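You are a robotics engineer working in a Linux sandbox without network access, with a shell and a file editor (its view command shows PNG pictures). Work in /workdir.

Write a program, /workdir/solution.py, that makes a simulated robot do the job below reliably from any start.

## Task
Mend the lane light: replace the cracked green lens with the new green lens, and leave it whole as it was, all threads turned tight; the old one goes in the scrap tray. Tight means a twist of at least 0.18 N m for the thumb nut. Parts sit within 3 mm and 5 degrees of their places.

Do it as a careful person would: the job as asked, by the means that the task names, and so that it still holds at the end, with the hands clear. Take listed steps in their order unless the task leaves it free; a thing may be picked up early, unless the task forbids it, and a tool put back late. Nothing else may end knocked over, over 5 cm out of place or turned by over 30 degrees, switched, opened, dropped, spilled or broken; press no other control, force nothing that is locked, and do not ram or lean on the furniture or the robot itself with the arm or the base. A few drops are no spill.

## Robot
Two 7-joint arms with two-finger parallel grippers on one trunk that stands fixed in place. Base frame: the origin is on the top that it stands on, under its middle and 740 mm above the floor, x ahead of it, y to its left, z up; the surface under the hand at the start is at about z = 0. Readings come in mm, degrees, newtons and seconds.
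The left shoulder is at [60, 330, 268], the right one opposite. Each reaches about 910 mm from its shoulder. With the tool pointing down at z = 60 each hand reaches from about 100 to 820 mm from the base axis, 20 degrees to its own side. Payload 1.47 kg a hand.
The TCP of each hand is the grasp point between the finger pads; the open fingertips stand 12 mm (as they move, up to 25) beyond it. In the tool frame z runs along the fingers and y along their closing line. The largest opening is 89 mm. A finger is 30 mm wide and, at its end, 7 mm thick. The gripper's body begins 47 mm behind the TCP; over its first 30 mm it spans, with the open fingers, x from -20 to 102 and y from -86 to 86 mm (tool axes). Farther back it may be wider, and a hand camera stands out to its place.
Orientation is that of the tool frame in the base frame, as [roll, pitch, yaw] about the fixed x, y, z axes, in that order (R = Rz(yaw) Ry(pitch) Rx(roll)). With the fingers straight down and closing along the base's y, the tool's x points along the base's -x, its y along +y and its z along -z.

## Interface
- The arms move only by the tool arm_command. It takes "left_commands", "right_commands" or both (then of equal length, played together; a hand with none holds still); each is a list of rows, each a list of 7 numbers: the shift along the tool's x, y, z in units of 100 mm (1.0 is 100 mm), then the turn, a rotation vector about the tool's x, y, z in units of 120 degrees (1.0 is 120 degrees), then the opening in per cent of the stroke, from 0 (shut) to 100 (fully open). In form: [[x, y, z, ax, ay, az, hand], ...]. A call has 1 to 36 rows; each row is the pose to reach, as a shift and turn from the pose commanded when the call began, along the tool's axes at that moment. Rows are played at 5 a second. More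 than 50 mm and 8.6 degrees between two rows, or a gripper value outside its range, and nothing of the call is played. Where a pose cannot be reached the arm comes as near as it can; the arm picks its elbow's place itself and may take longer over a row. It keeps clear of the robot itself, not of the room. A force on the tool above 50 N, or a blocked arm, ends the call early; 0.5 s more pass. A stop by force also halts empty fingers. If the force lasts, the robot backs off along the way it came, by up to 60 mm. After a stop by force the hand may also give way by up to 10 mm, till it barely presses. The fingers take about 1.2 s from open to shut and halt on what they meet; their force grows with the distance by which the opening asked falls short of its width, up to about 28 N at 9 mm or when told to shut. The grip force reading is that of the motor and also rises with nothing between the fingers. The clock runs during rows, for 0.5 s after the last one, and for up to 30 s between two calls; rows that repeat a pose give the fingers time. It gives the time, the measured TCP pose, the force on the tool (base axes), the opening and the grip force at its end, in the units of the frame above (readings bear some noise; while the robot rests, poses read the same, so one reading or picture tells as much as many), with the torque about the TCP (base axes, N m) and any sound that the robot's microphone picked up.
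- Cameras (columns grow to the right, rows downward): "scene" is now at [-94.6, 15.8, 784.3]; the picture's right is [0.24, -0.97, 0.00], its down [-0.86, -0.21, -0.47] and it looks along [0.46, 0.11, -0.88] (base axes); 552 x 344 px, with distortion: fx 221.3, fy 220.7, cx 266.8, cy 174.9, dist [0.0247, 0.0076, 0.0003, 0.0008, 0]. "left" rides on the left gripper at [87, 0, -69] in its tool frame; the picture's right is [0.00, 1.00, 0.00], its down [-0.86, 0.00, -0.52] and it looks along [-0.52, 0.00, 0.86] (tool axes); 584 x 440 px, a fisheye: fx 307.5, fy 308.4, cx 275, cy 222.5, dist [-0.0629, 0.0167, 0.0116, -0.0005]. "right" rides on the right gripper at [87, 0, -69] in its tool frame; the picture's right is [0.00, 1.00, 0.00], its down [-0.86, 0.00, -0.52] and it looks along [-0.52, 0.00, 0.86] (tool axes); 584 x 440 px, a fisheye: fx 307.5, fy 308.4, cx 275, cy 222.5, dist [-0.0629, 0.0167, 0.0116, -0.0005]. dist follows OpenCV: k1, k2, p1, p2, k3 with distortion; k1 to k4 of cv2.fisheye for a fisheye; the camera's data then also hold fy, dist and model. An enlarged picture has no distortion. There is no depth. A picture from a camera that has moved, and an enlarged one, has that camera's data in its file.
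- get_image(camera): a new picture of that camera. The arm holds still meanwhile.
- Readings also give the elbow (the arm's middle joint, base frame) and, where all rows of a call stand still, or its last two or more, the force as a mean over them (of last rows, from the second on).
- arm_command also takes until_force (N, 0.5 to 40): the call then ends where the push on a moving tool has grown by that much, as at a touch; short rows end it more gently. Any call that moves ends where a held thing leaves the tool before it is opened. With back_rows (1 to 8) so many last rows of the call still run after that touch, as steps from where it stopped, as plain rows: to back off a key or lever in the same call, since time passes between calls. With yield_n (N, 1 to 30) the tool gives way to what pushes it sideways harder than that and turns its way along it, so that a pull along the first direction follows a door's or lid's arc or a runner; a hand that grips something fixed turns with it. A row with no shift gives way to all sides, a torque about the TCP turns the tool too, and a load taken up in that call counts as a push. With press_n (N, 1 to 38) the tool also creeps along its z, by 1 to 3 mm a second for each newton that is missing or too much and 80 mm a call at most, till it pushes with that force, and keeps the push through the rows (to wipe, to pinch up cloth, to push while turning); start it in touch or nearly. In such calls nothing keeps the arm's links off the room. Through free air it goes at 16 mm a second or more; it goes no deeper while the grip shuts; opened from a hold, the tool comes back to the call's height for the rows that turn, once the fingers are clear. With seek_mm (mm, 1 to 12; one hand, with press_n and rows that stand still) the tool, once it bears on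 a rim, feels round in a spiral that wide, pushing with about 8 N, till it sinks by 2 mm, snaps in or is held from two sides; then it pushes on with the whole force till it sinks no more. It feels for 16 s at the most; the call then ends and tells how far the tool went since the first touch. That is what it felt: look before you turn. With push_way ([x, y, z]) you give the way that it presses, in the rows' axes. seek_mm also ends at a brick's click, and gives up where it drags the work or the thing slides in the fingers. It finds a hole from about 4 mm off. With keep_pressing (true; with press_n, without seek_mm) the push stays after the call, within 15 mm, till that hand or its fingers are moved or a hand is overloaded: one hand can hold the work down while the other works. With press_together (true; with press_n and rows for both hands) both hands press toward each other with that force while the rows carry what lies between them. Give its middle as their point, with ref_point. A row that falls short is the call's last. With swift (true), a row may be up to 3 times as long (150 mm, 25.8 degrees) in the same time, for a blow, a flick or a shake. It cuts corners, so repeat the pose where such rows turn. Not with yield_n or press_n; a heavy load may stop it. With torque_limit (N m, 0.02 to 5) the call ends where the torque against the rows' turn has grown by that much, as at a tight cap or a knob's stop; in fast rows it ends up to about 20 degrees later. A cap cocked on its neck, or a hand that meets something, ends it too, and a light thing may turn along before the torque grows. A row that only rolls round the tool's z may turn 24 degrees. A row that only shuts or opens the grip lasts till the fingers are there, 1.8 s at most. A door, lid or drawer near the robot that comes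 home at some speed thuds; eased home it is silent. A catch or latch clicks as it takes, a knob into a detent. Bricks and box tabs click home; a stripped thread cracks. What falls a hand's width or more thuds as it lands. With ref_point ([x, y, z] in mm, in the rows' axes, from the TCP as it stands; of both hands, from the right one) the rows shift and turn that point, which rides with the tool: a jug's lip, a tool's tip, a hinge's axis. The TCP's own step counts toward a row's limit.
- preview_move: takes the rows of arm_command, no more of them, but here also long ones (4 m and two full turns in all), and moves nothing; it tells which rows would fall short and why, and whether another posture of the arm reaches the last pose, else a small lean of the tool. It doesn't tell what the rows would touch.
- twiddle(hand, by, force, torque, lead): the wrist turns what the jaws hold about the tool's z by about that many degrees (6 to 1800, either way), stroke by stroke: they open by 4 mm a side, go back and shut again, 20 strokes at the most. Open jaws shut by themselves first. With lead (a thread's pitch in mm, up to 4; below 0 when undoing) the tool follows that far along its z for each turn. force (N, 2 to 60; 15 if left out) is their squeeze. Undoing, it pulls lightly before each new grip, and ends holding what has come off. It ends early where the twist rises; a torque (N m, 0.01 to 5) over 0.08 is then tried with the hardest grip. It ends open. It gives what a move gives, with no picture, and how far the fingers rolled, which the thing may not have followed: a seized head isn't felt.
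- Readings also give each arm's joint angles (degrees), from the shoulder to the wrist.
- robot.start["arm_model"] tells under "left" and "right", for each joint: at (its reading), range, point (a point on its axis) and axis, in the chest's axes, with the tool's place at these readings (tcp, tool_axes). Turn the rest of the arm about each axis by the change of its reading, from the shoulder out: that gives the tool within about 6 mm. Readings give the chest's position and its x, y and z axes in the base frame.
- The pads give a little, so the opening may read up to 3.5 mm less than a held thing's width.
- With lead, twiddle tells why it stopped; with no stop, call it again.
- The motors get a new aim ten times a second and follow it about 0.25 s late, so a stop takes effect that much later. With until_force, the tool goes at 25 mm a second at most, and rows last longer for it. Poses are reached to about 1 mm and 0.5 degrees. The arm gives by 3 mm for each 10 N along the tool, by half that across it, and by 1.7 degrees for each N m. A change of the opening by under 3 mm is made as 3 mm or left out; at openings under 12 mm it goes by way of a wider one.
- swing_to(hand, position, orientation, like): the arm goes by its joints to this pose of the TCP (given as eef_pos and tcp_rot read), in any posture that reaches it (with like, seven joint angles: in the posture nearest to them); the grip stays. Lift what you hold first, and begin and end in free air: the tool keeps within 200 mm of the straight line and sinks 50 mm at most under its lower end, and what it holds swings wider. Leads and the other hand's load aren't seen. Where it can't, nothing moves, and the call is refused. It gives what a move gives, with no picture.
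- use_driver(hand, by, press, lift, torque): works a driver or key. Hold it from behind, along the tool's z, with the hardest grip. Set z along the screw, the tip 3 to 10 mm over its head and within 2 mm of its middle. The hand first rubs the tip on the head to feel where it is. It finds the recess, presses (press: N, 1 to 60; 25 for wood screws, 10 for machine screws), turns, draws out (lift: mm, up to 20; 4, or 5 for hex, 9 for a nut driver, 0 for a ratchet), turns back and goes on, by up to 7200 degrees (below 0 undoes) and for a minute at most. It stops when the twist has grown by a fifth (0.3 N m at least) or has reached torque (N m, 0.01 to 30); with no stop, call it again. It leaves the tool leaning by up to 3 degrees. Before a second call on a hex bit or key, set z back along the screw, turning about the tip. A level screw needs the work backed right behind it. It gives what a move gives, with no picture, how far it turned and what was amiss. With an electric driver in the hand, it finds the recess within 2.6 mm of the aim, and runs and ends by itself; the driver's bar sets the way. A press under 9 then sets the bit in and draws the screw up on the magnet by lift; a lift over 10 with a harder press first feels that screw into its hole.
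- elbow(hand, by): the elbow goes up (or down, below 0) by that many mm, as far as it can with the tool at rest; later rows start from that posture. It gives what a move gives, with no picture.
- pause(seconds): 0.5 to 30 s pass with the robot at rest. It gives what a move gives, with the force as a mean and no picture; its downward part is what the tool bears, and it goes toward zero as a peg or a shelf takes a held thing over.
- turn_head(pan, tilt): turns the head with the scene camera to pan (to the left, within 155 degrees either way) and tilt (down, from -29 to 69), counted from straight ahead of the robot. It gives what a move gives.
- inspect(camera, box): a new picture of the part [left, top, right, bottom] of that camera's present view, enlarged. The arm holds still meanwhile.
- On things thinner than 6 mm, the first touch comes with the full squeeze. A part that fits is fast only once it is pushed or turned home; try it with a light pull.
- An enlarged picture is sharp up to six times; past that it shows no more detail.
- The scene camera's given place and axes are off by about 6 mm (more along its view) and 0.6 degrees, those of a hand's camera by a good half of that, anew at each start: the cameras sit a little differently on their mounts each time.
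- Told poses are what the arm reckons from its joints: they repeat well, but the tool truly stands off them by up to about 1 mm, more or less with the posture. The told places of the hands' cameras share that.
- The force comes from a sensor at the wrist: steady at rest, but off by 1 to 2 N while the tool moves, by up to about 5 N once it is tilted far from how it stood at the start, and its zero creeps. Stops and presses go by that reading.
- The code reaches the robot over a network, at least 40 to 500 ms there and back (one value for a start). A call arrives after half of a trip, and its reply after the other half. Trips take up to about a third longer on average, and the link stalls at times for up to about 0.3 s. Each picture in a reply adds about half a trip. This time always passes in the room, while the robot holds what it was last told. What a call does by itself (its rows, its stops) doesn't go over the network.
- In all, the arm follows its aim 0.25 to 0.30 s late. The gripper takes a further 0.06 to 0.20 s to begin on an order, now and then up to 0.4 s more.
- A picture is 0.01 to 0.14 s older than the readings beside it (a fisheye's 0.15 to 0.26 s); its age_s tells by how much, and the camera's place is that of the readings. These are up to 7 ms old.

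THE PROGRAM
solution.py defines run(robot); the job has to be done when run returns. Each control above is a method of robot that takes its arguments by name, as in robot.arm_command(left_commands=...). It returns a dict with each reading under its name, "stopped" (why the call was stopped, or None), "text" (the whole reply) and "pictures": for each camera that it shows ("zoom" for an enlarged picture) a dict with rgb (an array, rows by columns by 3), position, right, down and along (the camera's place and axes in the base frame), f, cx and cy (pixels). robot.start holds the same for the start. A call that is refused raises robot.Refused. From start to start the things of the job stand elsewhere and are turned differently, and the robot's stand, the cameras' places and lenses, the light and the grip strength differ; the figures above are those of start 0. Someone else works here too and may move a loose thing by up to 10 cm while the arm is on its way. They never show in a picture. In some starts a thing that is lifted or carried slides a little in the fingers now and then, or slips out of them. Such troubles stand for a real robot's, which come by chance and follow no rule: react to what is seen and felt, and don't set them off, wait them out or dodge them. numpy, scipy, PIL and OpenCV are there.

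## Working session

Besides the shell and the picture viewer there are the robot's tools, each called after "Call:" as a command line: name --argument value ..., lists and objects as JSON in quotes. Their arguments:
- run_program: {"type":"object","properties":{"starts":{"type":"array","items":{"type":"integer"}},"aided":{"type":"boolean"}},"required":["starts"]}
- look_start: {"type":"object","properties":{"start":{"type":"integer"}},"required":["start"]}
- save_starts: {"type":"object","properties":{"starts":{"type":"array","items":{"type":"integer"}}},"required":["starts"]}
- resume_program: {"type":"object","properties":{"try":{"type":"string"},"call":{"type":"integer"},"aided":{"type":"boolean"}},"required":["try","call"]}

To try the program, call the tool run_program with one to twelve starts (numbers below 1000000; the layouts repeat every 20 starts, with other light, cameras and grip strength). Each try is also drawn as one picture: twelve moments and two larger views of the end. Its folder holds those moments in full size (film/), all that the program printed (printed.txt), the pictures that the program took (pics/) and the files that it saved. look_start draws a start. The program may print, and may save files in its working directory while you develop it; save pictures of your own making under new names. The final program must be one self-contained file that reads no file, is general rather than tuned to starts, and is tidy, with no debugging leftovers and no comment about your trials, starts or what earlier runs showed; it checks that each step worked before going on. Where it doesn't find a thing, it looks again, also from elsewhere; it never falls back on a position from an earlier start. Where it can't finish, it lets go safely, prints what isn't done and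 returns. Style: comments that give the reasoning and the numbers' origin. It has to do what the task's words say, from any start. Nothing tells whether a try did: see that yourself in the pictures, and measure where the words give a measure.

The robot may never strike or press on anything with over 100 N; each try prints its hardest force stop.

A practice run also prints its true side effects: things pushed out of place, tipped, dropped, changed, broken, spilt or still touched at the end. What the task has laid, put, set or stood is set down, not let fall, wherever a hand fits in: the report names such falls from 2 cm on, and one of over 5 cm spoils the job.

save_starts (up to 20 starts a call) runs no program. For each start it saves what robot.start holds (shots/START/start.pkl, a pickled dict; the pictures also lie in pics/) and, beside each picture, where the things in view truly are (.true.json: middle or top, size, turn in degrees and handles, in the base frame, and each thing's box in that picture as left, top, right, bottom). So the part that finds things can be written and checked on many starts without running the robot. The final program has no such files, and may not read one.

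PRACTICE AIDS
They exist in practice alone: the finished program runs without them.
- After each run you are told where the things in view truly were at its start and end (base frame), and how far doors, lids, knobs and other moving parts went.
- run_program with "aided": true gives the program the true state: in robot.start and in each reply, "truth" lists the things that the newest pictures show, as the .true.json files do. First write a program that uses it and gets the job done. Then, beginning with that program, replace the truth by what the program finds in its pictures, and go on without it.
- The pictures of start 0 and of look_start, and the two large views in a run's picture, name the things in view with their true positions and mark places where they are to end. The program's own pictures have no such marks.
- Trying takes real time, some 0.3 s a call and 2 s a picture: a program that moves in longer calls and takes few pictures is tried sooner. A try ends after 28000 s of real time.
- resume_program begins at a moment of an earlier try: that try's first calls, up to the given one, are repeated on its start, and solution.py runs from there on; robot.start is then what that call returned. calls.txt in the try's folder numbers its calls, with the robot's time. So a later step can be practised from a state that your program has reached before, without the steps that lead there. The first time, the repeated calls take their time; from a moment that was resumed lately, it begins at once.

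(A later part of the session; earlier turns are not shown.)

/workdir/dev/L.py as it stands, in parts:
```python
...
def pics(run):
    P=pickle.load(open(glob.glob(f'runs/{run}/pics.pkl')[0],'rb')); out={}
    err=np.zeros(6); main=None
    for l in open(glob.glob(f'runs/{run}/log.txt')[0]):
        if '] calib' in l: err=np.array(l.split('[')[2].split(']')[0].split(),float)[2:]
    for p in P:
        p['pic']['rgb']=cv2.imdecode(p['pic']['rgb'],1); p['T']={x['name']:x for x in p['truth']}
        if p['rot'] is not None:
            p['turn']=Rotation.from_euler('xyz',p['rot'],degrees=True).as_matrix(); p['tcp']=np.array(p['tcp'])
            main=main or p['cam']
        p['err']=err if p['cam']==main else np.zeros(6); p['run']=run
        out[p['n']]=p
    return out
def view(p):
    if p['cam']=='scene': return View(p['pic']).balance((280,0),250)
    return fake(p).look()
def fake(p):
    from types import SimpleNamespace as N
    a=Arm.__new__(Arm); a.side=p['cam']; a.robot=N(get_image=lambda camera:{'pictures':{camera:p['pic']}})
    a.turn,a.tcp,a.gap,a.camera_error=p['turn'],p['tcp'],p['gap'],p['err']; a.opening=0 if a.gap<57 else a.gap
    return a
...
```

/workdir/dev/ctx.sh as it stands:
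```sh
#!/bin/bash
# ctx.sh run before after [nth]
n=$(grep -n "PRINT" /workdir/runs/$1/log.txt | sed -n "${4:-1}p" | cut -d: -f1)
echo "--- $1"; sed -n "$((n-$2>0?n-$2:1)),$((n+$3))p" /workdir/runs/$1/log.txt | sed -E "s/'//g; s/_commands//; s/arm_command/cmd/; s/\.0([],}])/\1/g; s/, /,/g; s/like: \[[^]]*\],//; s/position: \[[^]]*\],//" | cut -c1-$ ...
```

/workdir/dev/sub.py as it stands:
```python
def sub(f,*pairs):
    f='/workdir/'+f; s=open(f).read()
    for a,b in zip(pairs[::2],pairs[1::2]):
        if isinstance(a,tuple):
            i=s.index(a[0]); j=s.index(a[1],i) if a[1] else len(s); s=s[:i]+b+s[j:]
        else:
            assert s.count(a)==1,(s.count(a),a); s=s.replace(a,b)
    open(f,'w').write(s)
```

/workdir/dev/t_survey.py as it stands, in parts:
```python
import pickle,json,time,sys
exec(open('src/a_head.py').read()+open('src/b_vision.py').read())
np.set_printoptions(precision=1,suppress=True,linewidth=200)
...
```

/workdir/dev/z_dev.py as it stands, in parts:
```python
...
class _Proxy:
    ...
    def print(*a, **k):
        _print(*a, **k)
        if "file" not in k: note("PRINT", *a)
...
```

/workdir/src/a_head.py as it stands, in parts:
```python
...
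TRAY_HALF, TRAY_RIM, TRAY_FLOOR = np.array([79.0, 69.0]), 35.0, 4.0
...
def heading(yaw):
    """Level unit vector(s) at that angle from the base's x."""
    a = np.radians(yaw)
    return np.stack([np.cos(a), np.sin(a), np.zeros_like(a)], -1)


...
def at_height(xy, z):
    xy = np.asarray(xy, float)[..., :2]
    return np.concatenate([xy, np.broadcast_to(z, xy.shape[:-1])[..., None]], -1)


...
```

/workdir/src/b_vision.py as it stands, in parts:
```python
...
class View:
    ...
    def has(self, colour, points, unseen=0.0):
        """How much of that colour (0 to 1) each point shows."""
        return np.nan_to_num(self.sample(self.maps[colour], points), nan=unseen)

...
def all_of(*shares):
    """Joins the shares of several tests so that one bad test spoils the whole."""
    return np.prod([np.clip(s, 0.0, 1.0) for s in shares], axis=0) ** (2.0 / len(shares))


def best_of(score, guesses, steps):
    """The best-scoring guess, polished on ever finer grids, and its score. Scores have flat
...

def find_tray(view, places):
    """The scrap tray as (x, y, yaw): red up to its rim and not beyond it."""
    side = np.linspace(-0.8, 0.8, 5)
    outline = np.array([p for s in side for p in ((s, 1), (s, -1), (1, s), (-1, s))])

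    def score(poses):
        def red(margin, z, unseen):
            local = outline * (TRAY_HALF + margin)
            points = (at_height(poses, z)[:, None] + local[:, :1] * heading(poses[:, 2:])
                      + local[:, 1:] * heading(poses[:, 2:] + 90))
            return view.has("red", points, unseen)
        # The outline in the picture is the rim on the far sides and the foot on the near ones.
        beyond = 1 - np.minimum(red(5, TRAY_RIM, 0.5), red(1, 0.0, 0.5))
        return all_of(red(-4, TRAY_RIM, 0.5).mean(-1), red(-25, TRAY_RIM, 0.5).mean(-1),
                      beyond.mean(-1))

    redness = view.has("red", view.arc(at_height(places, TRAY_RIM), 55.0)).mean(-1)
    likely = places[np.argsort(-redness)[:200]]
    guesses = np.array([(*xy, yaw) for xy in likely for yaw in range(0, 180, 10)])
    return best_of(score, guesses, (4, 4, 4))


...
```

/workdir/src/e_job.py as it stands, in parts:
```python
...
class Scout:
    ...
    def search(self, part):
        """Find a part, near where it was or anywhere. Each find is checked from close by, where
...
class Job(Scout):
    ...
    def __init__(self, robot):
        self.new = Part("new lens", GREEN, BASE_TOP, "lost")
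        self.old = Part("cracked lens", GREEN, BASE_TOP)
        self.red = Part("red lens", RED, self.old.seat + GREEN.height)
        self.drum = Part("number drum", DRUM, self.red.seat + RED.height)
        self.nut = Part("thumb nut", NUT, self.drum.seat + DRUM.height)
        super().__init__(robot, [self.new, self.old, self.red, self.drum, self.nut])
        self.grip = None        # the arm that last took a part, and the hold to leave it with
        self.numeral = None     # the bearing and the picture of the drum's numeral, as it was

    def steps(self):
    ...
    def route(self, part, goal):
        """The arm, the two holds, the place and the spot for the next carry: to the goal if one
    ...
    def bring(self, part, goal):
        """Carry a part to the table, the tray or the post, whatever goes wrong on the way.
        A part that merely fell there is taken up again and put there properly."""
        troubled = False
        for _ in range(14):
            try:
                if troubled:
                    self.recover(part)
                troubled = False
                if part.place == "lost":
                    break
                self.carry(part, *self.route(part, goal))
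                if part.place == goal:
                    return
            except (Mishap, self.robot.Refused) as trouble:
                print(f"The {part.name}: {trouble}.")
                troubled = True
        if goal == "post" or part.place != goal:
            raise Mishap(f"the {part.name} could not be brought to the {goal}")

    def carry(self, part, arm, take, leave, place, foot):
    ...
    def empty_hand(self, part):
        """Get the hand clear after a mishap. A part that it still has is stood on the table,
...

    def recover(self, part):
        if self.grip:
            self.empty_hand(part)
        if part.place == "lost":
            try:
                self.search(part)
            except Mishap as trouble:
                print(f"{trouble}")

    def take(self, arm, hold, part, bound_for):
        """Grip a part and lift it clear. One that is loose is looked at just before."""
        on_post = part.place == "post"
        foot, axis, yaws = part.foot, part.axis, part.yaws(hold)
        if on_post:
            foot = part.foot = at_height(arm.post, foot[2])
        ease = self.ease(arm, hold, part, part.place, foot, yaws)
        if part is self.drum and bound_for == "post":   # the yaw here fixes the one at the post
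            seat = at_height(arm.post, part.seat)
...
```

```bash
        while steps:
            note("==", steps[0][0])
            steps[0][1]()
            steps.pop(0)
        print("Done: the new lens is in, the nut is tight and the cracked lens is in the tray.")
    except (Mishap, robot.Refused) as trouble:
        print(f"Stopped: {trouble}. Not done: " + "; ".join(name for name, _ in steps) + ".")
        job.give_up()
E
sed -i 's/^import itertools/import functools\nimport itertools/' src/a_head.py; python --version; dev/build.sh dev
cat > dev/t_plan.py <<'E'
exec(open('/workdir/dev/L.py').read())
from types import SimpleNamespace as N
def note(*a): W.append(a[1])
for s in map(int,sys.argv[1:]):
    d=pickle.load(open(f'shots/{s}/start.pkl','rb'))
    T={x['name']:x for c in ['scene','left','right'] for x in json.load(open(f'shots/{s}/pics/000_{c}.true.json'))['things']}
    pos=lambda n:np.array(T[n].get('centre',T[n].get('top'))[:2],float)
    j=Job(N(start=d)); room=j.room; room.light=pos('thumb nut'); room.tray=np.array([*pos('scrap tray'),T['scrap tray']['yaw']])
    cal=''
    lt=room.light; room.light=None
    for a in j.arms:
        ok=[room.ease(a.chain,Hold.at(0,l),at_height(lt,h),y,88).max() for y,h,l in ((YAWS[:6], 295, 0), (YAWS[12:18], 295, 0), (YAWS[24:30], 295, 0),(YAWS, 400, 0), (YAWS, 305, 40))]
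        cal+=' '+''.join('x' if o>0 else '-' for o in ok)
        if sum(o>0 for o in ok)>=4: a.post=lt
    room.light=lt
    if 'leaflet' in T: y=T['leaflet']['yaw']; room.leaflet=np.array([*(pos('leaflet')-96.5*heading(y+90)[:2]),y])
    else: room.leaflet=find_leaflet(View(d['pictures']['scene']).balance([280,0],250),TABLE[::3])[0]
    for p in room.parts: p.foot=at_height(room.light,p.seat)
    j.new.place,j.new.foot='table',at_height(pos('green lens'),0.)
    t0=time.time(); out=''
    for name,f in list(j.steps())[1:-1]:
        part,goal=f.args
        for k in range(3):
            W=[]; arm,take,leave,place,foot=j.route(part,goal)
            e=min(j.ease(arm,take,part,part.place,part.foot).max(),j.ease(arm,leave,part,place,foot).max())
            out+=f" {part.name.split()[0][:3]}:{arm.side[0]}{take.lean:.0f} {e:.2f}"+(f"{foot[:2].astype(int)}r{room.distance(foot,[part]):.0f}" if place=='table' else '')
            part.place,part.foot=place,foot
            if place==goal: break
    print(s,lt,cal,out,round(time.time()-t0,1),flush=True)
E
nproc; (seq 0 19 | OMP_NUM_THREADS=1 xargs -n5 -P4 python dev/t_plan.py) | sort -n
```

```text
Python 3.13.15
1350 solution.py
2
0 [310.  30.]  xxxxx xxxxx  thu:l0 1.20[485 180]r102 num:l0 0.93[160  30]r82 red:l0 1.18[ 285 -220]r97 cra:l40 0.63 new:r40 0.83 red:l0 1.20 num:l0 0.93 thu:l0 1.20 18.8
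1 [310. -20.]  xxxxx xxxxx  thu:r0 1.19[185 105]r106 num:r0 1.19[435 105]r106 red:r0 0.82[160 -45]r84 cra:l40 0.63 new:l40 0.63 red:r0 0.82 num:l0 1.20 thu:r0 1.19 18.3
2 [260. -70.]  xxxxx xxxxx  thu:r0 1.19[435  30]r101 num:r0 1.14[160  55]r89 red:r0 1.18[435 130]r84 cra:l40 0.62 new:r40 0.58 red:l0 1.18 num:r0 1.14 thu:l0 1.21 18.7
3 [310. -70.]  xxxxx xxxxx  thu:r0 1.20[460   5]r100 num:r0 1.17[185  55]r106 red:r0 1.17[485 130]r106 cra:l40 0.64 new:r40 1.14 red:l0 1.21 num:r0 1.17 thu:l0 1.25 18.8
4 [325. 127.]  xxxxx xxxxx  thu:l0 1.17[250   2]r78 num:l0 1.17[450 352]r86 red:l0 0.90[200  52]r55 cra:l40 0.62 new:l40 0.96 red:l0 0.90 num:l0 1.19 thu:l0 1.16 18.4
5 [ 210. -120.]  xxxxx xxxxx  thu:r0 1.11[360 -45]r100 num:r0 0.92[385  55]r87 red:r0 0.75[460 -70]r87 cra:l40 0.60 new:r0 1.11[185  30]r81 new:r40 0.88 red:r0 0.75 num:l0 1.19 thu:r0 1.11 21.2
6 [260. -70.]  xxxxx xxxxx  thu:r0 1.19[410   5]r100 num:r0 1.13[135  80]r77 red:r0 1.18[360  80]r75 cra:l40 0.62 new:r0 1.02[285  80]r47 new:l40 0.94 red:l0 1.19 num:r0 1.14 thu:l0 1.22 21.0
7 [310.  30.]  xxxxx xxxxx  thu:l0 1.22[ 235 -120]r100 num:l0 1.21[ 310 -220]r109 red:l0 1.17[485 255]r106 cra:l40 0.63 new:l40 0.52 red:l0 1.17 num:r0 0.50 thu:l0 1.22 18.3
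8 [310. -70.]  xxxxx xxxxx  thu:r0 1.17[185  55]r106 num:r0 1.20[435  55]r100 red:r0 0.82[160 -45]r84 cra:l40 0.64 new:r40 1.12 red:r0 0.82 num:l0 1.22 thu:r0 1.17 18.2
9 [310. -70.]  xxxxx xxxxx  thu:r0 1.17[185  55]r106 num:r0 0.81[ 360 -320]r103 red:r0 0.82[160 -45]r84 cra:l40 0.64 new:r40 1.07 red:r0 0.82 num:r0 0.81 thu:r0 1.17 16.5
10 [ 310. -120.]  xxxxx xxxxx  thu:r0 1.19[435   5]r106 num:r0 1.15[185   5]r105 red:r0 1.17[310  30]r81 cra:l40 0.64 new:r40 1.21 red:r0 1.17 num:r0 1.15 thu:r0 1.19 18.8
11 [ 310. -170.]  xxxxx xxxxx  thu:r0 1.02[ 385 -320]r100 num:r0 0.90[185 -45]r106 red:r0 1.05[485 -20]r104 cra:r40 0.66 new:r40 0.86 red:r0 1.05 num:r0 0.90 thu:r0 1.02 18.8
12 [310. -20.]  xxxxx xxxxx  thu:r0 1.19[185 105]r106 num:r0 1.19[435 105]r99 red:r0 0.82[160 -45]r84 cra:l40 0.63 new:r40 1.16 red:r0 0.82 num:l0 1.21 thu:r0 1.19 18.5
13 [ 310. -120.]  xxxxx xxxxx  thu:r0 1.15[185   5]r105 num:r0 1.19[410   5]r92 red:r0 1.18[535  30]r99 cra:l40 0.64 new:r40 1.20 red:l0 1.22 num:r0 1.19 thu:r0 1.15 18.4
14 [ 310. -170.]  xxxxx xxxxx  thu:r0 1.18[460 -95]r100 num:r0 1.16[310 -20]r81 red:r0 1.05[ 535 -170]r90 cra:r40 0.66 new:r40 0.69 red:r0 1.05 num:r0 1.15 thu:r0 1.18 18.7
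15 [210. -70.]  xxxxx xxxxx  thu:r0 1.18[385 105]r98 num:r0 1.17[210  80]r81 red:r0 1.08[310  30]r67 cra:l40 0.60 new:r40 1.17 red:l0 1.14 num:l0 0.72 thu:l0 1.16 18.8
16 [ 310. -170.]  xxxxx xxxxx  thu:r0 1.02[ 385 -320]r100 num:r0 0.90[185 -45]r106 red:r0 1.05[410 -45]r90 cra:r40 0.66 new:r40 0.75 red:r0 1.05 num:r0 0.90 thu:r0 1.02 19.1
17 [260. -20.]  xxxxx xxxxx  thu:r0 1.17[160 105]r92 num:r0 1.16[435 180]r106 red:r0 1.20[260 130]r81 cra:l40 0.61 new:l40 0.63 red:l0 0.63 num:l0 1.17 thu:r0 1.17 19.5
18 [310.  30.]  xxxxx xxxxx  thu:l0 1.21[435 155]r106 num:l0 1.18[185 -95]r98 red:l0 1.18[ 385 -220]r104 cra:l40 0.63 new:r40 0.89 red:r0 1.14 num:l0 1.21 thu:l0 1.21 18.8
19 [ 260. -120.]  xxxxx xxxxx  thu:r0 1.16[260  30]r81 num:r0 1.13[435 105]r106 red:r0 0.99[160   5]r80 cra:l40 0.62 new:r40 1.19 red:r0 0.99 num:l0 1.18 thu:r0 1.16 17.5
```

```bash
cd /workdir && python - <<'E'
import sys; sys.path.insert(0,'dev')
from sub import sub
sub('src/b_vision.py',('def find_tray(','    redness ='),'''def tray_score(view, poses):
    """How well the scrap tray fits poses (x, y, yaw): red up to its rim and not beyond it."""
    side = np.linspace(-0.8, 0.8, 5)
    outline = np.array([p for s in side for p in ((s, 1), (s, -1), (1, s), (-1, s))])

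    def red(margin, z):
        offsets = outline * (TRAY_HALF + margin)
        points = (at_height(poses, z)[:, None] + offsets[:, :1] * heading(poses[:, 2:])
                  + offsets[:, 1:] * heading(poses[:, 2:] + 90))
        return view.has("red", points, unseen=0.5)

    # The outline in the picture is the rim on the far sides and the foot on the near ones.
    beyond = 1 - np.minimum(red(5, TRAY_RIM), red(1, 0.0))
    return all_of(red(-4, TRAY_RIM).mean(-1), red(-25, TRAY_RIM).mean(-1), beyond.mean(-1))


def find_tray(view, places):
''','return best_of(score, guesses, (4, 4, 4))','return best_of(lambda poses: tray_score(view, poses), guesses, (4, 4, 4))')
sub('src/e_job.py',('        for _ in range(14):\n            try:','            except (Mishap, self.robot.Refused) as trouble:\n                print(f"The'),'''        for _ in range(24):
            if part.place == "lost" and not troubled:
                self.search(part)
            try:
                if troubled:
                    self.empty_hand(part)
                    troubled = False
                    continue
                self.carry(part, *self.route(part, goal))
                if part.place == goal:
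                    return
''',('    def recover(self','    def take(self'),'',
'''        self.grip = None        # the arm that last took a part, and the hold to leave it with
        self.numeral = None     # the bearing and the picture of the drum's numeral, as it was
''','''        self.grip = self.arms[0], None      # the arm at work, and the hold to leave its part with
        self.numeral = None                 # the bearing and picture of the drum's numeral at first
''')
sub('dev/L.py',"err=np.zeros(6); main=None","err={}; main=None",
"err=np.array(l.split('[')[2].split(']')[0].split(),float)[2:]","err[l.split()[2] if l.split()[2] in ('left','right') else 'main']=np.array(l.split('[')[2].split(']')[0].split(),float)[2:]",
"p['err']=err if p['cam']==main else np.zeros(6)","p['err']=err.get(p['cam'],err.get('main',np.zeros(6)) if p['cam']==main else np.zeros(6))",
"a.opening=0 if a.gap<57 else a.gap","a.load=a.gap<57 and a.tcp[2]>130")
E
cat > dev/sum.sh <<'E'
#!/bin/bash
# sum.sh NNN regex
for d in $(ls -d /workdir/runs/$1* | sort -V); do echo "== $(basename $d) $(tail -1 $d/log.txt | cut -c1-${W:-150})"; [ -n "$2" ] && grep -E "^\[[0-9]+\] ($2)" $d/log.txt | grep -v "PRINT Done" | sed -E 's/ +/ /g; s/\[ /[/g; s/ \]/]/g' | cut -c1-${W:-150} | paste -sd"${D:-\n}"; done
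E
chmod +x dev/sum.sh; dev/build.sh dev; wc -l src/*
```

```text
1343 solution.py
  109 src/a_head.py
  304 src/b_vision.py
  255 src/c_plan.py
  132 src/d_arm.py
  479 src/e_job.py
 1279 total
```

Call:
run_program --starts '[3,4,5,6,8,9,12,13,15,16,17,19]' --aided true

```text
start 3: the program ran to its end; ended at 703 s after 228 calls; force stops 0; side effects: none; picture: runs/012_start3/film.png
truly, at the start (base frame, mm): green lens middle [341.0, -186.0, 21.0], turned 166.0 degrees; red lens middle [310.0, -70.0, 119.0], turned -90.0 degrees; number drum middle [310.0, -70.0, 155.0], turned -90.0 degrees; thumb nut middle [310.0, -70.0, 178.0], turned -90.0 degrees; cracked green lens middle [310.0, -70.0, 77.0], turned -90.0 degrees; scrap tray top [310.0, 240.0, 4.0], turned -90.0 degrees; scrap tray middle [310.0, 240.0, 18.0], turned -90.0 degrees
truly, at the end (base frame, mm): green lens middle [310.0, -69.0, 77.0], turned -2.0 degrees; red lens middle [311.0, -70.0, 119.0], turned -175.0 degrees; number drum middle [311.0, -70.0, 155.0], turned -91.0 degrees; thumb nut middle [310.0, -70.0, 178.0], turned 121.0 degrees; cracked green lens middle [309.0, 242.0, 25.0], turned -120.0 degrees; scrap tray top [310.0, 240.0, 4.0], turned -90.0 degrees
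The new lens: stopped in row 6 (right hand): the force on the tool changed by as much as was asked; the commanded pose now lies on the row's line, as far along as the tool got.
Done: the new lens is in, the nut is tight and the cracked lens is in the tray.

start 4: the program ran to its end; ended at 711 s after 208 calls; force stops 0; side effects: none; picture: runs/012_start4/film.png
truly, at the start (base frame, mm): green lens middle [412.0, 245.0, 21.0], turned 125.0 degrees; red lens middle [325.0, 127.0, 119.0], turned 45.0 degrees; number drum middle [325.0, 127.0, 155.0], turned 45.0 degrees; thumb nut middle [325.0, 127.0, 178.0], turned 45.0 degrees; cracked green lens middle [325.0, 127.0, 77.0], turned 45.0 degrees; scrap tray top [106.0, -92.0, 4.0], turned 45.0 degrees; scrap tray middle [106.0, -92.0, 18.0], turned 45.0 degrees; leaflet middle [318.0, 503.0, 133.0], turned 45.0 degrees
truly, at the end (base frame, mm): green lens middle [325.0, 127.0, 77.0], turned 135.0 degrees; red lens middle [326.0, 127.0, 119.0], turned 54.0 degrees; number drum middle [326.0, 127.0, 155.0], turned 45.0 degrees; thumb nut middle [325.0, 127.0, 178.0], turned 36.0 degrees; cracked green lens middle [107.0, -92.0, 25.0], turned 55.0 degrees; scrap tray top [106.0, -92.0, 4.0], turned 45.0 degrees; leaflet middle [318.0, 503.0, 133.0], turned 45.0 degrees
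Done: the new lens is in, the nut is tight and the cracked lens is in the tray.

start 5: the program ran to its end; ended at 743 s after 234 calls; force stops 0; side effects: none; picture: runs/012_start5/film.png
truly, at the start (base frame, mm): green lens middle [194.0, -16.0, 21.0], turned -28.0 degrees; red lens middle [210.0, -120.0, 119.0], turned -90.0 degrees; number drum middle [210.0, -120.0, 155.0], turned -90.0 degrees; thumb nut middle [210.0, -120.0, 178.0], turned -90.0 degrees; cracked green lens middle [210.0, -120.0, 77.0], turned -90.0 degrees; scrap tray top [210.0, 190.0, 4.0], turned -90.0 degrees; leaflet middle [413.0, -377.0, 133.0], turned -93.0 degrees
truly, at the end (base frame, mm): green lens middle [210.0, -120.0, 77.0], turned -37.0 degrees; red lens middle [211.0, -120.0, 119.0], turned -91.0 degrees; number drum middle [210.0, -121.0, 155.0], turned -90.0 degrees; thumb nut middle [210.0, -120.0, 178.0], turned 75.0 degrees; cracked green lens middle [208.0, 188.0, 25.0], turned -100.0 degrees; scrap tray top [210.0, 190.0, 4.0], turned -90.0 degrees
Done: the new lens is in, the nut is tight and the cracked lens is in the tray.

start 6: the program ran to its end; ended at 755 s after 230 calls; force stops 0; side effects: none; picture: runs/012_start6/film.png
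truly, at the start (base frame, mm): green lens middle [252.0, 50.0, 21.0], turned -46.0 degrees; red lens middle [260.0, -70.0, 119.0], turned -90.0 degrees; number drum middle [260.0, -70.0, 155.0], turned -90.0 degrees; thumb nut middle [260.0, -70.0, 178.0], turned -90.0 degrees; cracked green lens middle [260.0, -70.0, 77.0], turned -90.0 degrees; scrap tray top [260.0, 240.0, 4.0], turned -90.0 degrees; leaflet middle [429.0, -315.0, 133.0], turned -90.0 degrees; scrap tray middle [260.0, 240.0, 18.0], turned -90.0 degrees
truly, at the end (base frame, mm): green lens middle [261.0, -70.0, 77.0], turned 70.0 degrees; red lens middle [260.0, -71.0, 119.0], turned 90.0 degrees; number drum middle [260.0, -69.0, 155.0], turned -89.0 degrees; thumb nut middle [260.0, -70.0, 178.0], turned -120.0 degrees; cracked green lens middle [260.0, 240.0, 25.0], turned -110.0 degrees; scrap tray top [260.0, 240.0, 4.0], turned -90.0 degrees
The cracked lens: it found no way there; nothing moved.
Done: the new lens is in, the nut is tight and the cracked lens is in the tray.

start 8: the program ran to its end; ended at 696 s after 211 calls; force stops 0; side effects: none; picture: runs/012_start8/film.png
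truly, at the start (base frame, mm): green lens middle [370.0, -247.0, 21.0], turned -17.0 degrees; red lens middle [310.0, -70.0, 119.0], turned -90.0 degrees; number drum middle [310.0, -70.0, 155.0], turned -90.0 degrees; thumb nut middle [310.0, -70.0, 178.0], turned -90.0 degrees; cracked green lens middle [310.0, -70.0, 77.0], turned -90.0 degrees; scrap tray top [310.0, 240.0, 4.0], turned -90.0 degrees; leaflet middle [556.0, -253.0, 133.0], turned -89.0 degrees
truly, at the end (base frame, mm): green lens middle [310.0, -70.0, 77.0], turned 142.0 degrees; red lens middle [311.0, -70.0, 119.0], turned -91.0 degrees; number drum middle [310.0, -71.0, 155.0], turned -91.0 degrees; thumb nut middle [310.0, -70.0, 178.0], turned -92.0 degrees; cracked green lens middle [310.0, 240.0, 25.0], turned -100.0 degrees; scrap tray top [310.0, 240.0, 4.0], turned -90.0 degrees
Done: the new lens is in, the nut is tight and the cracked lens is in the tray.

start 9: the program ran to its end; ended at 752 s after 228 calls; force stops 0; side effects: none; picture: runs/012_start9/film.png
truly, at the start (base frame, mm): green lens middle [370.0, -189.0, 21.0], turned -22.0 degrees; red lens middle [310.0, -70.0, 119.0], turned -90.0 degrees; number drum middle [310.0, -70.0, 155.0], turned -90.0 degrees; thumb nut middle [310.0, -70.0, 178.0], turned -90.0 degrees; cracked green lens middle [310.0, -70.0, 77.0], turned -90.0 degrees; scrap tray top [310.0, 240.0, 4.0], turned -90.0 degrees; leaflet middle [561.0, -154.0, 133.0], turned -86.0 degrees
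truly, at the end (base frame, mm): green lens middle [310.0, -70.0, 77.0], turned 99.0 degrees; red lens middle [310.0, -69.0, 119.0], turned -90.0 degrees; number drum middle [310.0, -70.0, 155.0], turned -90.0 degrees; thumb nut middle [310.0, -70.0, 178.0], turned 65.0 degrees; cracked green lens middle [310.0, 236.0, 25.0], turned -130.0 degrees; scrap tray top [310.0, 240.0, 4.0], turned -90.0 degrees
The thumb nut: it is not between the fingers.
Done: the new lens is in, the nut is tight and the cracked lens is in the tray.

start 12: the program ran to its end; ended at 776 s after 233 calls; force stops 0; side effects: none; picture: runs/012_start12/film.png
truly, at the start (base frame, mm): green lens middle [356.0, -155.0, 21.0], turned 28.0 degrees; red lens middle [310.0, -20.0, 119.0], turned -90.0 degrees; number drum middle [310.0, -20.0, 155.0], turned -90.0 degrees; thumb nut middle [310.0, -20.0, 178.0], turned -90.0 degrees; cracked green lens middle [310.0, -20.0, 77.0], turned -90.0 degrees; scrap tray top [310.0, 290.0, 4.0], turned -90.0 degrees; leaflet middle [567.0, -217.0, 133.0], turned -95.0 degrees
truly, at the end (base frame, mm): green lens middle [311.0, -20.0, 77.0], turned 108.0 degrees; red lens middle [310.0, -20.0, 119.0], turned -89.0 degrees; number drum middle [310.0, -21.0, 155.0], turned -91.0 degrees; thumb nut middle [310.0, -20.0, 178.0], turned -91.0 degrees; cracked green lens middle [311.0, 290.0, 25.0], turned 30.0 degrees; scrap tray top [310.0, 290.0, 4.0], turned -90.0 degrees
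The number drum: it is not between the fingers.
Done: the new lens is in, the nut is tight and the cracked lens is in the tray.

start 13: the program ran to its end; ended at 777 s after 216 calls; force stops 0; side effects: none; picture: runs/012_start13/film.png
truly, at the start (base frame, mm): green lens middle [351.0, -316.0, 21.0], turned 21.0 degrees; red lens middle [310.0, -120.0, 119.0], turned -90.0 degrees; number drum middle [310.0, -120.0, 155.0], turned -90.0 degrees; thumb nut middle [310.0, -120.0, 178.0], turned -90.0 degrees; cracked green lens middle [310.0, -120.0, 77.0], turned -90.0 degrees; scrap tray top [310.0, 190.0, 4.0], turned -90.0 degrees; scrap tray middle [310.0, 190.0, 18.0], turned -90.0 degrees; leaflet middle [592.0, -295.0, 133.0], turned -89.0 degrees
truly, at the end (base frame, mm): green lens middle [311.0, -120.0, 77.0], turned 101.0 degrees; red lens middle [311.0, -120.0, 119.0], turned -100.0 degrees; number drum middle [310.0, -121.0, 155.0], turned -90.0 degrees; thumb nut middle [310.0, -120.0, 178.0], turned 78.0 degrees; cracked green lens middle [310.0, 190.0, 25.0], turned -109.0 degrees; scrap tray top [310.0, 190.0, 4.0], turned -90.0 degrees
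Done: the new lens is in, the nut is tight and the cracked lens is in the tray.

start 15: the program ran to its end; ended at 760 s after 234 calls; force stops 0; side effects: none; picture: runs/012_start15/film.png
truly, at the start (base frame, mm): green lens middle [254.0, -355.0, 21.0], turned -97.0 degrees; red lens middle [210.0, -70.0, 119.0], turned -90.0 degrees; number drum middle [210.0, -70.0, 155.0], turned -90.0 degrees; thumb nut middle [210.0, -70.0, 178.0], turned -90.0 degrees; cracked green lens middle [210.0, -70.0, 77.0], turned -90.0 degrees; scrap tray top [210.0, 240.0, 4.0], turned -90.0 degrees
truly, at the end (base frame, mm): green lens middle [211.0, -70.0, 77.0], turned -69.0 degrees; red lens middle [211.0, -70.0, 119.0], turned -55.0 degrees; number drum middle [210.0, -71.0, 155.0], turned -90.0 degrees; thumb nut middle [210.0, -70.0, 178.0], turned -31.0 degrees; cracked green lens middle [212.0, 240.0, 25.0], turned -76.0 degrees; scrap tray top [210.0, 240.0, 4.0], turned -90.0 degrees
The new lens: it is not between the fingers.
Done: the new lens is in, the nut is tight and the cracked lens is in the tray.

start 16: the program ran to its end; ended at 705 s after 207 calls; force stops 0; side effects: none; picture: runs/012_start16/film.png
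truly, at the start (base frame, mm): green lens middle [446.0, -157.0, 21.0], turned 135.0 degrees; red lens middle [310.0, -170.0, 119.0], turned -90.0 degrees; number drum middle [310.0, -170.0, 155.0], turned -90.0 degrees; thumb nut middle [310.0, -170.0, 178.0], turned -90.0 degrees; cracked green lens middle [310.0, -170.0, 77.0], turned -90.0 degrees; scrap tray top [310.0, 140.0, 4.0], turned -90.0 degrees; scrap tray middle [310.0, 140.0, 18.0], turned -90.0 degrees
truly, at the end (base frame, mm): green lens middle [310.0, -170.0, 77.0], turned 65.0 degrees; red lens middle [310.0, -170.0, 119.0], turned -80.0 degrees; number drum middle [310.0, -170.0, 155.0], turned -89.0 degrees; thumb nut middle [310.0, -170.0, 178.0], turned -88.0 degrees; cracked green lens middle [309.0, 140.0, 25.0], turned 5.0 degrees; scrap tray top [310.0, 140.0, 4.0], turned -90.0 degrees
Done: the new lens is in, the nut is tight and the cracked lens is in the tray.

start 17: the program ran to its end; ended at 690 s after 211 calls; force stops 0; side effects: none; picture: runs/012_start17/film.png
truly, at the start (base frame, mm): green lens middle [212.0, -125.0, 21.0], turned 73.0 degrees; red lens middle [260.0, -20.0, 119.0], turned -90.0 degrees; number drum middle [260.0, -20.0, 155.0], turned -90.0 degrees; thumb nut middle [260.0, -20.0, 178.0], turned -90.0 degrees; cracked green lens middle [260.0, -20.0, 77.0], turned -90.0 degrees; scrap tray top [260.0, 290.0, 4.0], turned -90.0 degrees; leaflet middle [474.0, -151.0, 133.0], turned -89.0 degrees; scrap tray middle [260.0, 290.0, 18.0], turned -90.0 degrees
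truly, at the end (base frame, mm): green lens middle [261.0, -20.0, 77.0], turned 53.0 degrees; red lens middle [260.0, -21.0, 119.0], turned 0.0 degrees; number drum middle [260.0, -21.0, 155.0], turned -89.0 degrees; thumb nut middle [260.0, -20.0, 178.0], turned 87.0 degrees; cracked green lens middle [257.0, 287.0, 25.0], turned -20.0 degrees; scrap tray top [260.0, 290.0, 4.0], turned -90.0 degrees
Done: the new lens is in, the nut is tight and the cracked lens is in the tray.

start 19: the program ran to its end; ended at 704 s after 216 calls; force stops 0; side effects: none; picture: runs/012_start19/film.png
truly, at the start (base frame, mm): green lens middle [265.0, -361.0, 21.0], turned -176.0 degrees; red lens middle [260.0, -120.0, 119.0], turned -90.0 degrees; number drum middle [260.0, -120.0, 155.0], turned -90.0 degrees; thumb nut middle [260.0, -120.0, 178.0], turned -90.0 degrees; cracked green lens middle [260.0, -120.0, 77.0], turned -90.0 degrees; scrap tray top [260.0, 190.0, 4.0], turned -90.0 degrees; leaflet middle [542.0, -215.0, 133.0], turned -90.0 degrees
truly, at the end (base frame, mm): green lens middle [261.0, -120.0, 77.0], turned -136.0 degrees; red lens middle [260.0, -120.0, 119.0], turned -89.0 degrees; number drum middle [260.0, -120.0, 155.0], turned -89.0 degrees; thumb nut middle [260.0, -120.0, 178.0], turned 99.0 degrees; cracked green lens middle [259.0, 191.0, 25.0], turned -90.0 degrees; scrap tray top [260.0, 190.0, 4.0], turned -90.0 degrees
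Done: the new lens is in, the nut is tight and the cracked lens is in the tray.
```

```bash
cd /workdir; cp -r src dev/src_v2; D=" " dev/sum.sh 012 "held|drum slip|final nut|twist" | sed -E 's/\[[0-9]+\] //g; s/PRINT.*//' | paste -sd' \n'; echo; D=" " dev/sum.sh 012 "cone|seat|nut on" | sed -E 's/\[[0-9]+\] //g; s/PRINT.*//; s/(\.[0-9])[0-9]/\1/g' | paste -sd' \n'
```

```text
== 012_start3  held [0.3 0. 2.08] 0.32 0.82 held [-2.95 0. 5.95] -3.21 0.84 held [-1.49 -0. 1.72] 0.17 0.87 drum slip -0.63 twist 0.3 -0.03 final nut [1.11 0.41]
== 012_start4  held [-1.35 0. 1.6] 0.01 0.91 held [-0.37 0. 1.94] -0.55 0.88 held [0.4 -0. 0.47] 0.32 0.81 drum slip -0.2 twist 0.39 -0.02 final nut [-0.63 0.18]
== 012_start5  held [-0.63 0. 2.13] -0.03 0.91 held [-1.78 -0. 3.79] -0.1 0.94 held [-0.51 0. 2.01] -0.02 0.8 drum slip 1.29 twist 0.42 0.0 final nut [-0.06 0.16]
== 012_start6  held [-0.34 0. 0.25] -0.04 0.86 held [-1.09 -0. 2.21] -1.94 0.86 held [0.31 -0. 0.82] 0.52 0.78 drum slip 3.87 twist 0.34 -0.01 final nut [-0.74 0.08]
== 012_start8  held [0.05 0. 1.39] 0.62 0.87 held [-0.86 -0. 2.59] -0.09 0.86 held [-0.29 0. 0.18] -0.35 0.77 drum slip 0.69 twist 0.39 0.0 final nut [0.55 -0.88]
== 012_start9  held [-0.59 -0. 0.44] 1.11 0.86 held [-1.09 0. 0.33] -0.83 0.88 held [0.85 -0. 0.1] -0.69 0.85 drum slip 2.28 twist 0.01 0.02 twist 0.42 0.02 final nut [0.16 -0.18]
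== 012_start12  held [-0.7 0. 1.79] 1.16 0.88 held [-1.62 -0. 1.38] -0.41 0.87 held [0.12 0. 1.36] 0.63 0.77 drum slip 2.99 twist 0.31 0.02 final nut [-0.22 -0.4]
== 012_start13  held [-0.54 -0. 1.28] -0.41 0.89 held [-1.04 0. 2.37] -0.47 0.88 held [0.6 -0. 1.01] -0.19 0.8 drum slip -1.15 twist 0.38 0.0 final nut [0.18 0.51]
== 012_start15  held [-0.47 -0. 1.16] 0.97 0.84 held [-0.71 0. 1.99] -0.82 0.88 held [1.45 0. -0.43] 0.19 0.79 drum slip -1.42 twist 0.35 -0.01 final nut [-0.42 -0.41]
== 012_start16  held [-0.63 -0. 1.25] -0.48 0.9 held [-0.93 -0. 2.16] -0.47 0.88 held [0.86 -0. -0.14] 0.13 0.8 drum slip -5.93 twist 0.15 0.0 twist 0.36 0.0 final nut [0.4 -0.16]
== 012_start17  held [-0.7 0. 1.1] -0.18 0.87 held [-1.11 0. 1.65] -0.33 0.89 held [0.25 0. 0.41] -0.29 0.81 drum slip 1.0 twist 0.0 0.0 twist 0.37 0.0 final nut [-0.33 -0.14]
== 012_start19  held [-0.53 -0. 1.18] -0.15 0.87 held [-0.18 -0. 1.42] -0.35 0.88 held [0.26 0. 0.13] -0.2 0.88 drum slip 0.48 twist 0.2 0.01 twist 0.38 0.01 final nut [0.11 -0.07]

== 012_start3  cone [-0.5 -1.2 96.4] seat [-0.6 -0.8 0.0] cone [-1.0 -0.0 54.5] seat [-1.5 -0.0 -0.6] cone [0.3 0.2 12.4] seat [0.5 0.7 0.2] nut on [-0.5 -0.2 0.2]
== 012_start4  cone [0.1 -0.0 96.1] seat [-0.0 0.0 -0.0] cone [0.1 0.0 54.3] seat [0.0 -0.2 -0.1] cone [-0.2 0.0 12.1] seat [-0.4 0.1 -0.1] nut on [-0.5 -0.0 -0.2]
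== 012_start5  cone [-0.5 -0.1 96.3] seat [-0.2 -0.4 -0.1] cone [-0.8 -0.3 53.8] seat [-1.1 -0.2 -3.6] cone [-0.0 0.1 12.3] seat [0.2 -0.5 0.7] nut on [-1.0 -0.3 0.4]
== 012_start6  cone [-0.2 -0.1 95.7] seat [-0.0 -0.3 -0.4] cone [-0.1 -0.5 53.9] seat [-0.1 -0.4 0.3] cone [-0.0 0.1 11.6] seat [0.3 0.4 -0.4] nut on [1.1 0.3 0.]
== 012_start8  cone [0.1 -0.6 95.6] seat [0.0 -0.6 -0.1] cone [-0.0 -0.9 54.1] seat [-0.0 -1.4 -2.5] cone [0.3 -0.2 12.2] seat [0.3 -0.8 0.3] nut on [-0.4 -1.7 -0.1]
== 012_start9  cone [0.1 -0.0 95.7] seat [0.6 0.0 -0.2] cone [0.4 -0.1 54.] seat [0.7 0.1 0.1] cone [-0.8 -0.0 11.2] seat [-0.6 0.2 0.4] nut on [-0.0 -0.0 -0.3]
== 012_start12  cone [-0.0 0.3 96.1] seat [0.4 0.1 -0.5] cone [-0.2 0.1 53.9] seat [0.0 0.5 0.] cone [-0.1 0.4 12.3] seat [-0.2 -0.0 0.2] nut on [-0.3 -0.3 -0.3]
== 012_start13  cone [-0.3 0.2 95.7] seat [-0.4 0.3 0.1] cone [-0.7 0.4 53.8] seat [-1.0 1.2 -2.5] cone [-0.4 0.1 11.6] seat [0.1 -0.2 -0.1] nut on [0.5 1.2 0.2]
== 012_start15  cone [-0.3 -0.2 95.6] seat [-0.3 -0.5 -0.2] cone [0.1 0.1 53.8] seat [0.0 -0.5 0.1] cone [0.2 0.1 12.] seat [0.3 -0.6 -0.3] nut on [0.2 -0.0 -1.]
== 012_start16  cone [0. 0.1 95.9] seat [0.8 0.4 -0.0] cone [-0.0 0.4 54.] seat [0.1 0.4 0.3] cone [-0.1 0.2 12.1] seat [0.4 0.5 -0.4] nut on [-0.7 0.3 -2.2]
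== 012_start17  cone [0.0 -0.1 96.0] seat [0.3 -0.3 0.2] cone [0.2 0.1 53.9] seat [-0.0 -0.5 0.1] cone [0.0 0.0 11.8] seat [0.2 -0.0 0.3] nut on [-0.6 -0.5 -0.3]
== 012_start19  cone [-0.4 0.0 95.3] seat [0.3 0.2 0.4] cone [0.1 0.0 53.6] seat [0.5 -0.1 0.4] cone [0.1 -0.0 12.] seat [0.3 0.0 -0.1] nut on [-0.1 -0.3 0.]
```

```bash
cd /workdir && W=170 dev/ctx.sh 012_start3 10 18; W=190 dev/ctx.sh 012_start6 8 8; W=150 dev/ctx.sh 012_start9 6 16
```

```text
--- 012_start3
[375] route new lens right 40.0 40.0 post [311.42 -69.58  56.  ]
[378]   # 127 swing_to {hand: left,orientation: [180,0,65]} p [220.3,674.9,450.4] gap 68.0 F [0.3,0.1,0.3] q [-63.1,-14.2,-1.5,94.8,-0.4,99.4,0.4] 
[381]   # 128 swing_to {hand: right,orientation: [180,40,-70]} p [345.5,-190.7,259.9] gap 80.3 F [1.2,-0.2,0.7] q [3.8,-24.3,-3.8,140.6,36.2,81.3,59] 
[381]   # 129 preview_move {right: [1.47,-0,1.75,90]} every row is in reach 
[382]   # 130 cmd {right: [0.86,-0,1.03,90]} p [345.3,-191.5,126.2] gap 80.3 F [1.3,-0.1,0.6] 
[382]   # 131 get_image {camera: right}  
[382]       truth cracked green lens [309,242,25] -120.0 0
[382] sight new lens [ 342.58 -186.44    0.  ] [0. 0. 1.] 0.95
[384]   # 132 cmd {right: [0.29,0.01,0.35,90]} p [344.5,-191.2,81.2] gap 80.3 F [1.2,0,0.7] 
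[385]   # 133 cmd {right: [0.32,-0,0.38,90],until_force: 6} p [345.1,-191.2,63.6] gap 80.3 F [0.7,0,2.1] STOP stopped in row 6 (right hand): the force on the tool changed
[385] PRINT The new lens: stopped in row 6 (right hand): the force on the tool changed by as much as was asked; the commanded pose now lies on the rows line,as far along 
[387]   # 134 pause {seconds: 1.5} p [345.1,-191.3,63.7] gap 80.3 F [1,0.4,1.7] 
[396]   # 135 cmd {right: [-1.26,0,-1.5,90],until_force: 25} p [344.4,-191.4,259.3] gap 80.3 F [1.2,0,0.4] 
[399]   # 136 swing_to {hand: right,orientation: [180,0,60]} p [342.9,-186,335.4] gap 80.3 F [0,-0.2,-0.1] q [26.3,-31.5,0.6,128.2,0.2,83.1,-33.3] 
[399]   # 137 preview_move {right: [0,0,0,90]} every row is in reach 
[399]   # 138 get_image {camera: right}  
[399]       truth green lens [402,-157,21] 169.0 0
[399] sight new lens [ 403.21 -156.54    0.  ] [0. 0. 1.] 0.87
[400]   # 139 swing_to {hand: right,orientation: [180,0,60]} p [403.7,-156.5,259.9] gap 80.3 F [0.3,-0.1,0.1] q [26,-17.4,0.7,129.4,0.2,68,-33.3] 
[400]   # 140 preview_move {right: [0,0,0,90]} every row is in reach 
[400]   # 141 get_image {camera: right}  
[400] sight new lens [ 403.97 -157.2     0.  ] [0. 0. 1.] 0.9
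[400] ways [ 0.56  0.47 -1.   -1.   -1.   -1.    0.56  0.47  1.12  1.13  0.53  0.41] 6
[400] route new lens right 40.0 40.0 post [311.42 -69.58  56.  ]
[405]   # 142 swing_to {hand: right,orientation: [180,40,-120]} p [401.8,-161.7,260.1] gap 80.3 F [1,-0.3,0.3] q [20.6,-38.3,-4.3,157.1,41.2,37.6,108.3] 
[405]   # 143 preview_move {right: [1.47,-0,1.75,90]} every row is in reach 
[407]   # 144 cmd {right: [0.86,-0,1.03,90]} p [401.1,-161.4,125.3] gap 80.3 F [0.9,-0.3,0.3] 
[407]   # 145 get_image {camera: right}  
[407] sight new lens [ 403.96 -155.97    0.  ] [0. 0. 1.] 0.98
--- 012_start6
[351]   # 108 cmd {right: [0,0,0,90]} p [360.5,80.5,42.8] gap 80.2 F [-0.2,-0.1,-0.4] 
[353]   # 109 cmd {right: [0,-0,-2.17,90]} p [360.2,79.3,260.5] gap 80.2 F [0,-0.4,-0.7] 
[353] == scrap the cracked lens
[353] ways [ 0.62  0.61 -1.   -1.   -1.   -1.    0.62  0.62 -1.   -1.   -1.   -1.  ] 6
[353] route cracked lens left 40.0 40.0 tray [260.03 239.76   4.  ]
[357]   # 110 cmd {left: [0,0,0,90]} p [220.1,674.3,449.8] gap 80.2 F [-0.5,0.6,-0.3] 
[358]   # 111 cmd {right: [0,-0,-0.75,90]} p [359.8,79.4,335.1] gap 80.2 F [-0.1,-0.4,-0.5] 
[358]   # 112 swing_to {hand: right,orientation: [180,0,-65]} REFUSED it found no way there; nothing moved
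[358] PRINT The cracked lens: it found no way there; nothing moved.
[360]   # 113 pause {seconds: 1.5} p [359.7,79.5,334.8] gap 80.2 F [0,-0.2,-0.5] 
[360] ways [ 0.62  0.61 -1.   -1.   -1.   -1.    0.62  0.62 -1.   -1.   -1.   -1.  ] 6
[360] route cracked lens left 40.0 40.0 tray [260.03 239.76   4.  ]
[365]   # 114 swing_to {hand: right,orientation: [180,0,-65]} p [219.9,-674.4,450.6] gap 80.2 F [-0.2,-0.4,-0.4] q [-62.1,-14.3,-2.5,94.9,-0.4,99.4,0.3] 
[368]   # 115 swing_to {hand: left,orientation: [180,40,20]} p [263.9,-68.9,260] gap 80.2 F [1.9,-1.6,-2.3] q [43.1,5.6,1.7,109.9,35.6,85.3,55.1] 
[368]   # 116 preview_move {left: [1.11,-0,1.32,90]} every row is in reach 
[370]   # 117 cmd {left: [0.79,-0,0.94,90]} p [264.5,-68.5,136.7] gap 80.2 F [1.8,-1.4,-2.4] 
[373]   # 118 cmd {left: [0.32,-0,0.38,90],until_force: 6} p [264.8,-68.4,86.5] gap 80.2 F [1.8,-1.3,-2.2] 
--- 012_start9
[495]   # 185 get_image {camera: right}  
[495]       truth number drum [310,-70,155] -90.0 0
[495] sight thumb nut [184.04  55.7    0.  ] [0. 0. 1.] 0.96
[497]   # 186 cmd {right: [-0,-0.01,0.45,62]} p [183.9,56.1,79] gap 54.8 F [0.5,-0.4,0.1] 
[500]   # 187 cmd {right: [0,-0,0.5,62],until_force: 6} p [184.2,55.7,28.9] gap 54.8 F [0.4,-0.4,0.1] 
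[502]   # 188 cmd {right: [0,0,0,0]} p [184.1,55.7,28.9] gap 0.0 F [0.2,-0.5,0.1] 
[502] PRINT The thumb nut: it is not between the fingers.
[504]   # 189 pause {seconds: 1.5} p [184.1,55.7,29] gap 0.0 F [0.4,-0.6,0.1] 
[506]   # 190 cmd {right: [0,0,0,49]} p [184.2,55.7,28.9] gap 43.6 F [0.5,-0.5,0.1] 
[516]   # 191 cmd {right: [0,0,-2.31,49],until_force: 25} p [184.6,55.5,260.8] gap 43.6 F [0.5,-0.4,-0.2] 
[520]   # 192 swing_to {hand: right,orientation: [180,0,-65]} p [220.5,-673.8,450.4] gap 43.6 F [0.7,-0.4,-0.2] q [-62.3,-14.3,-2.2,94.9,-0.6,99.5,0.5
[523]   # 193 swing_to {hand: left,orientation: [180,0,50]} p [183.9,55.8,334.6] gap 68.0 F [0.3,0.2,0.1] q [64.8,-34.6,0.6,130.4,0.4,84.3,115.3] 
[523]   # 194 preview_move {left: [0,0,0,77]} every row is in reach 
[523]   # 195 get_image {camera: left}  
[523]       truth thumb nut [167,2,9] 114.0 0
[523] sight thumb nut [165.17   2.71   0.  ] [0. 0. 1.] 0.97
[525]   # 196 swing_to {hand: left,orientation: [180,0,50]} p [165,2.7,259.7] gap 68.0 F [0.3,0.4,0.2] q [71,-25.7,1.1,136.3,0.4,69.6,121.6] 
[525]   # 197 preview_move {left: [0,0,0,77]} every row is in reach 
[525]   # 198 get_image {camera: left}  
[525] sight thumb nut [166.1    2.11   0.  ] [0. 0. 1.] 0.96
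[525] ways [ 1.13  1.13 -1.   -1.   -1.   -1.    1.13  1.13  1.18  1.14  0.65  0.78] 6
[525] route thumb nut right 0.0 0.0 post [309.65 -69.89 170.  ]
[528]   # 199 cmd {right: [0,0,0,62]} p [220.4,-673.9,450.4] gap 55.7 F [0.6,-0.3,-0.3] 
```

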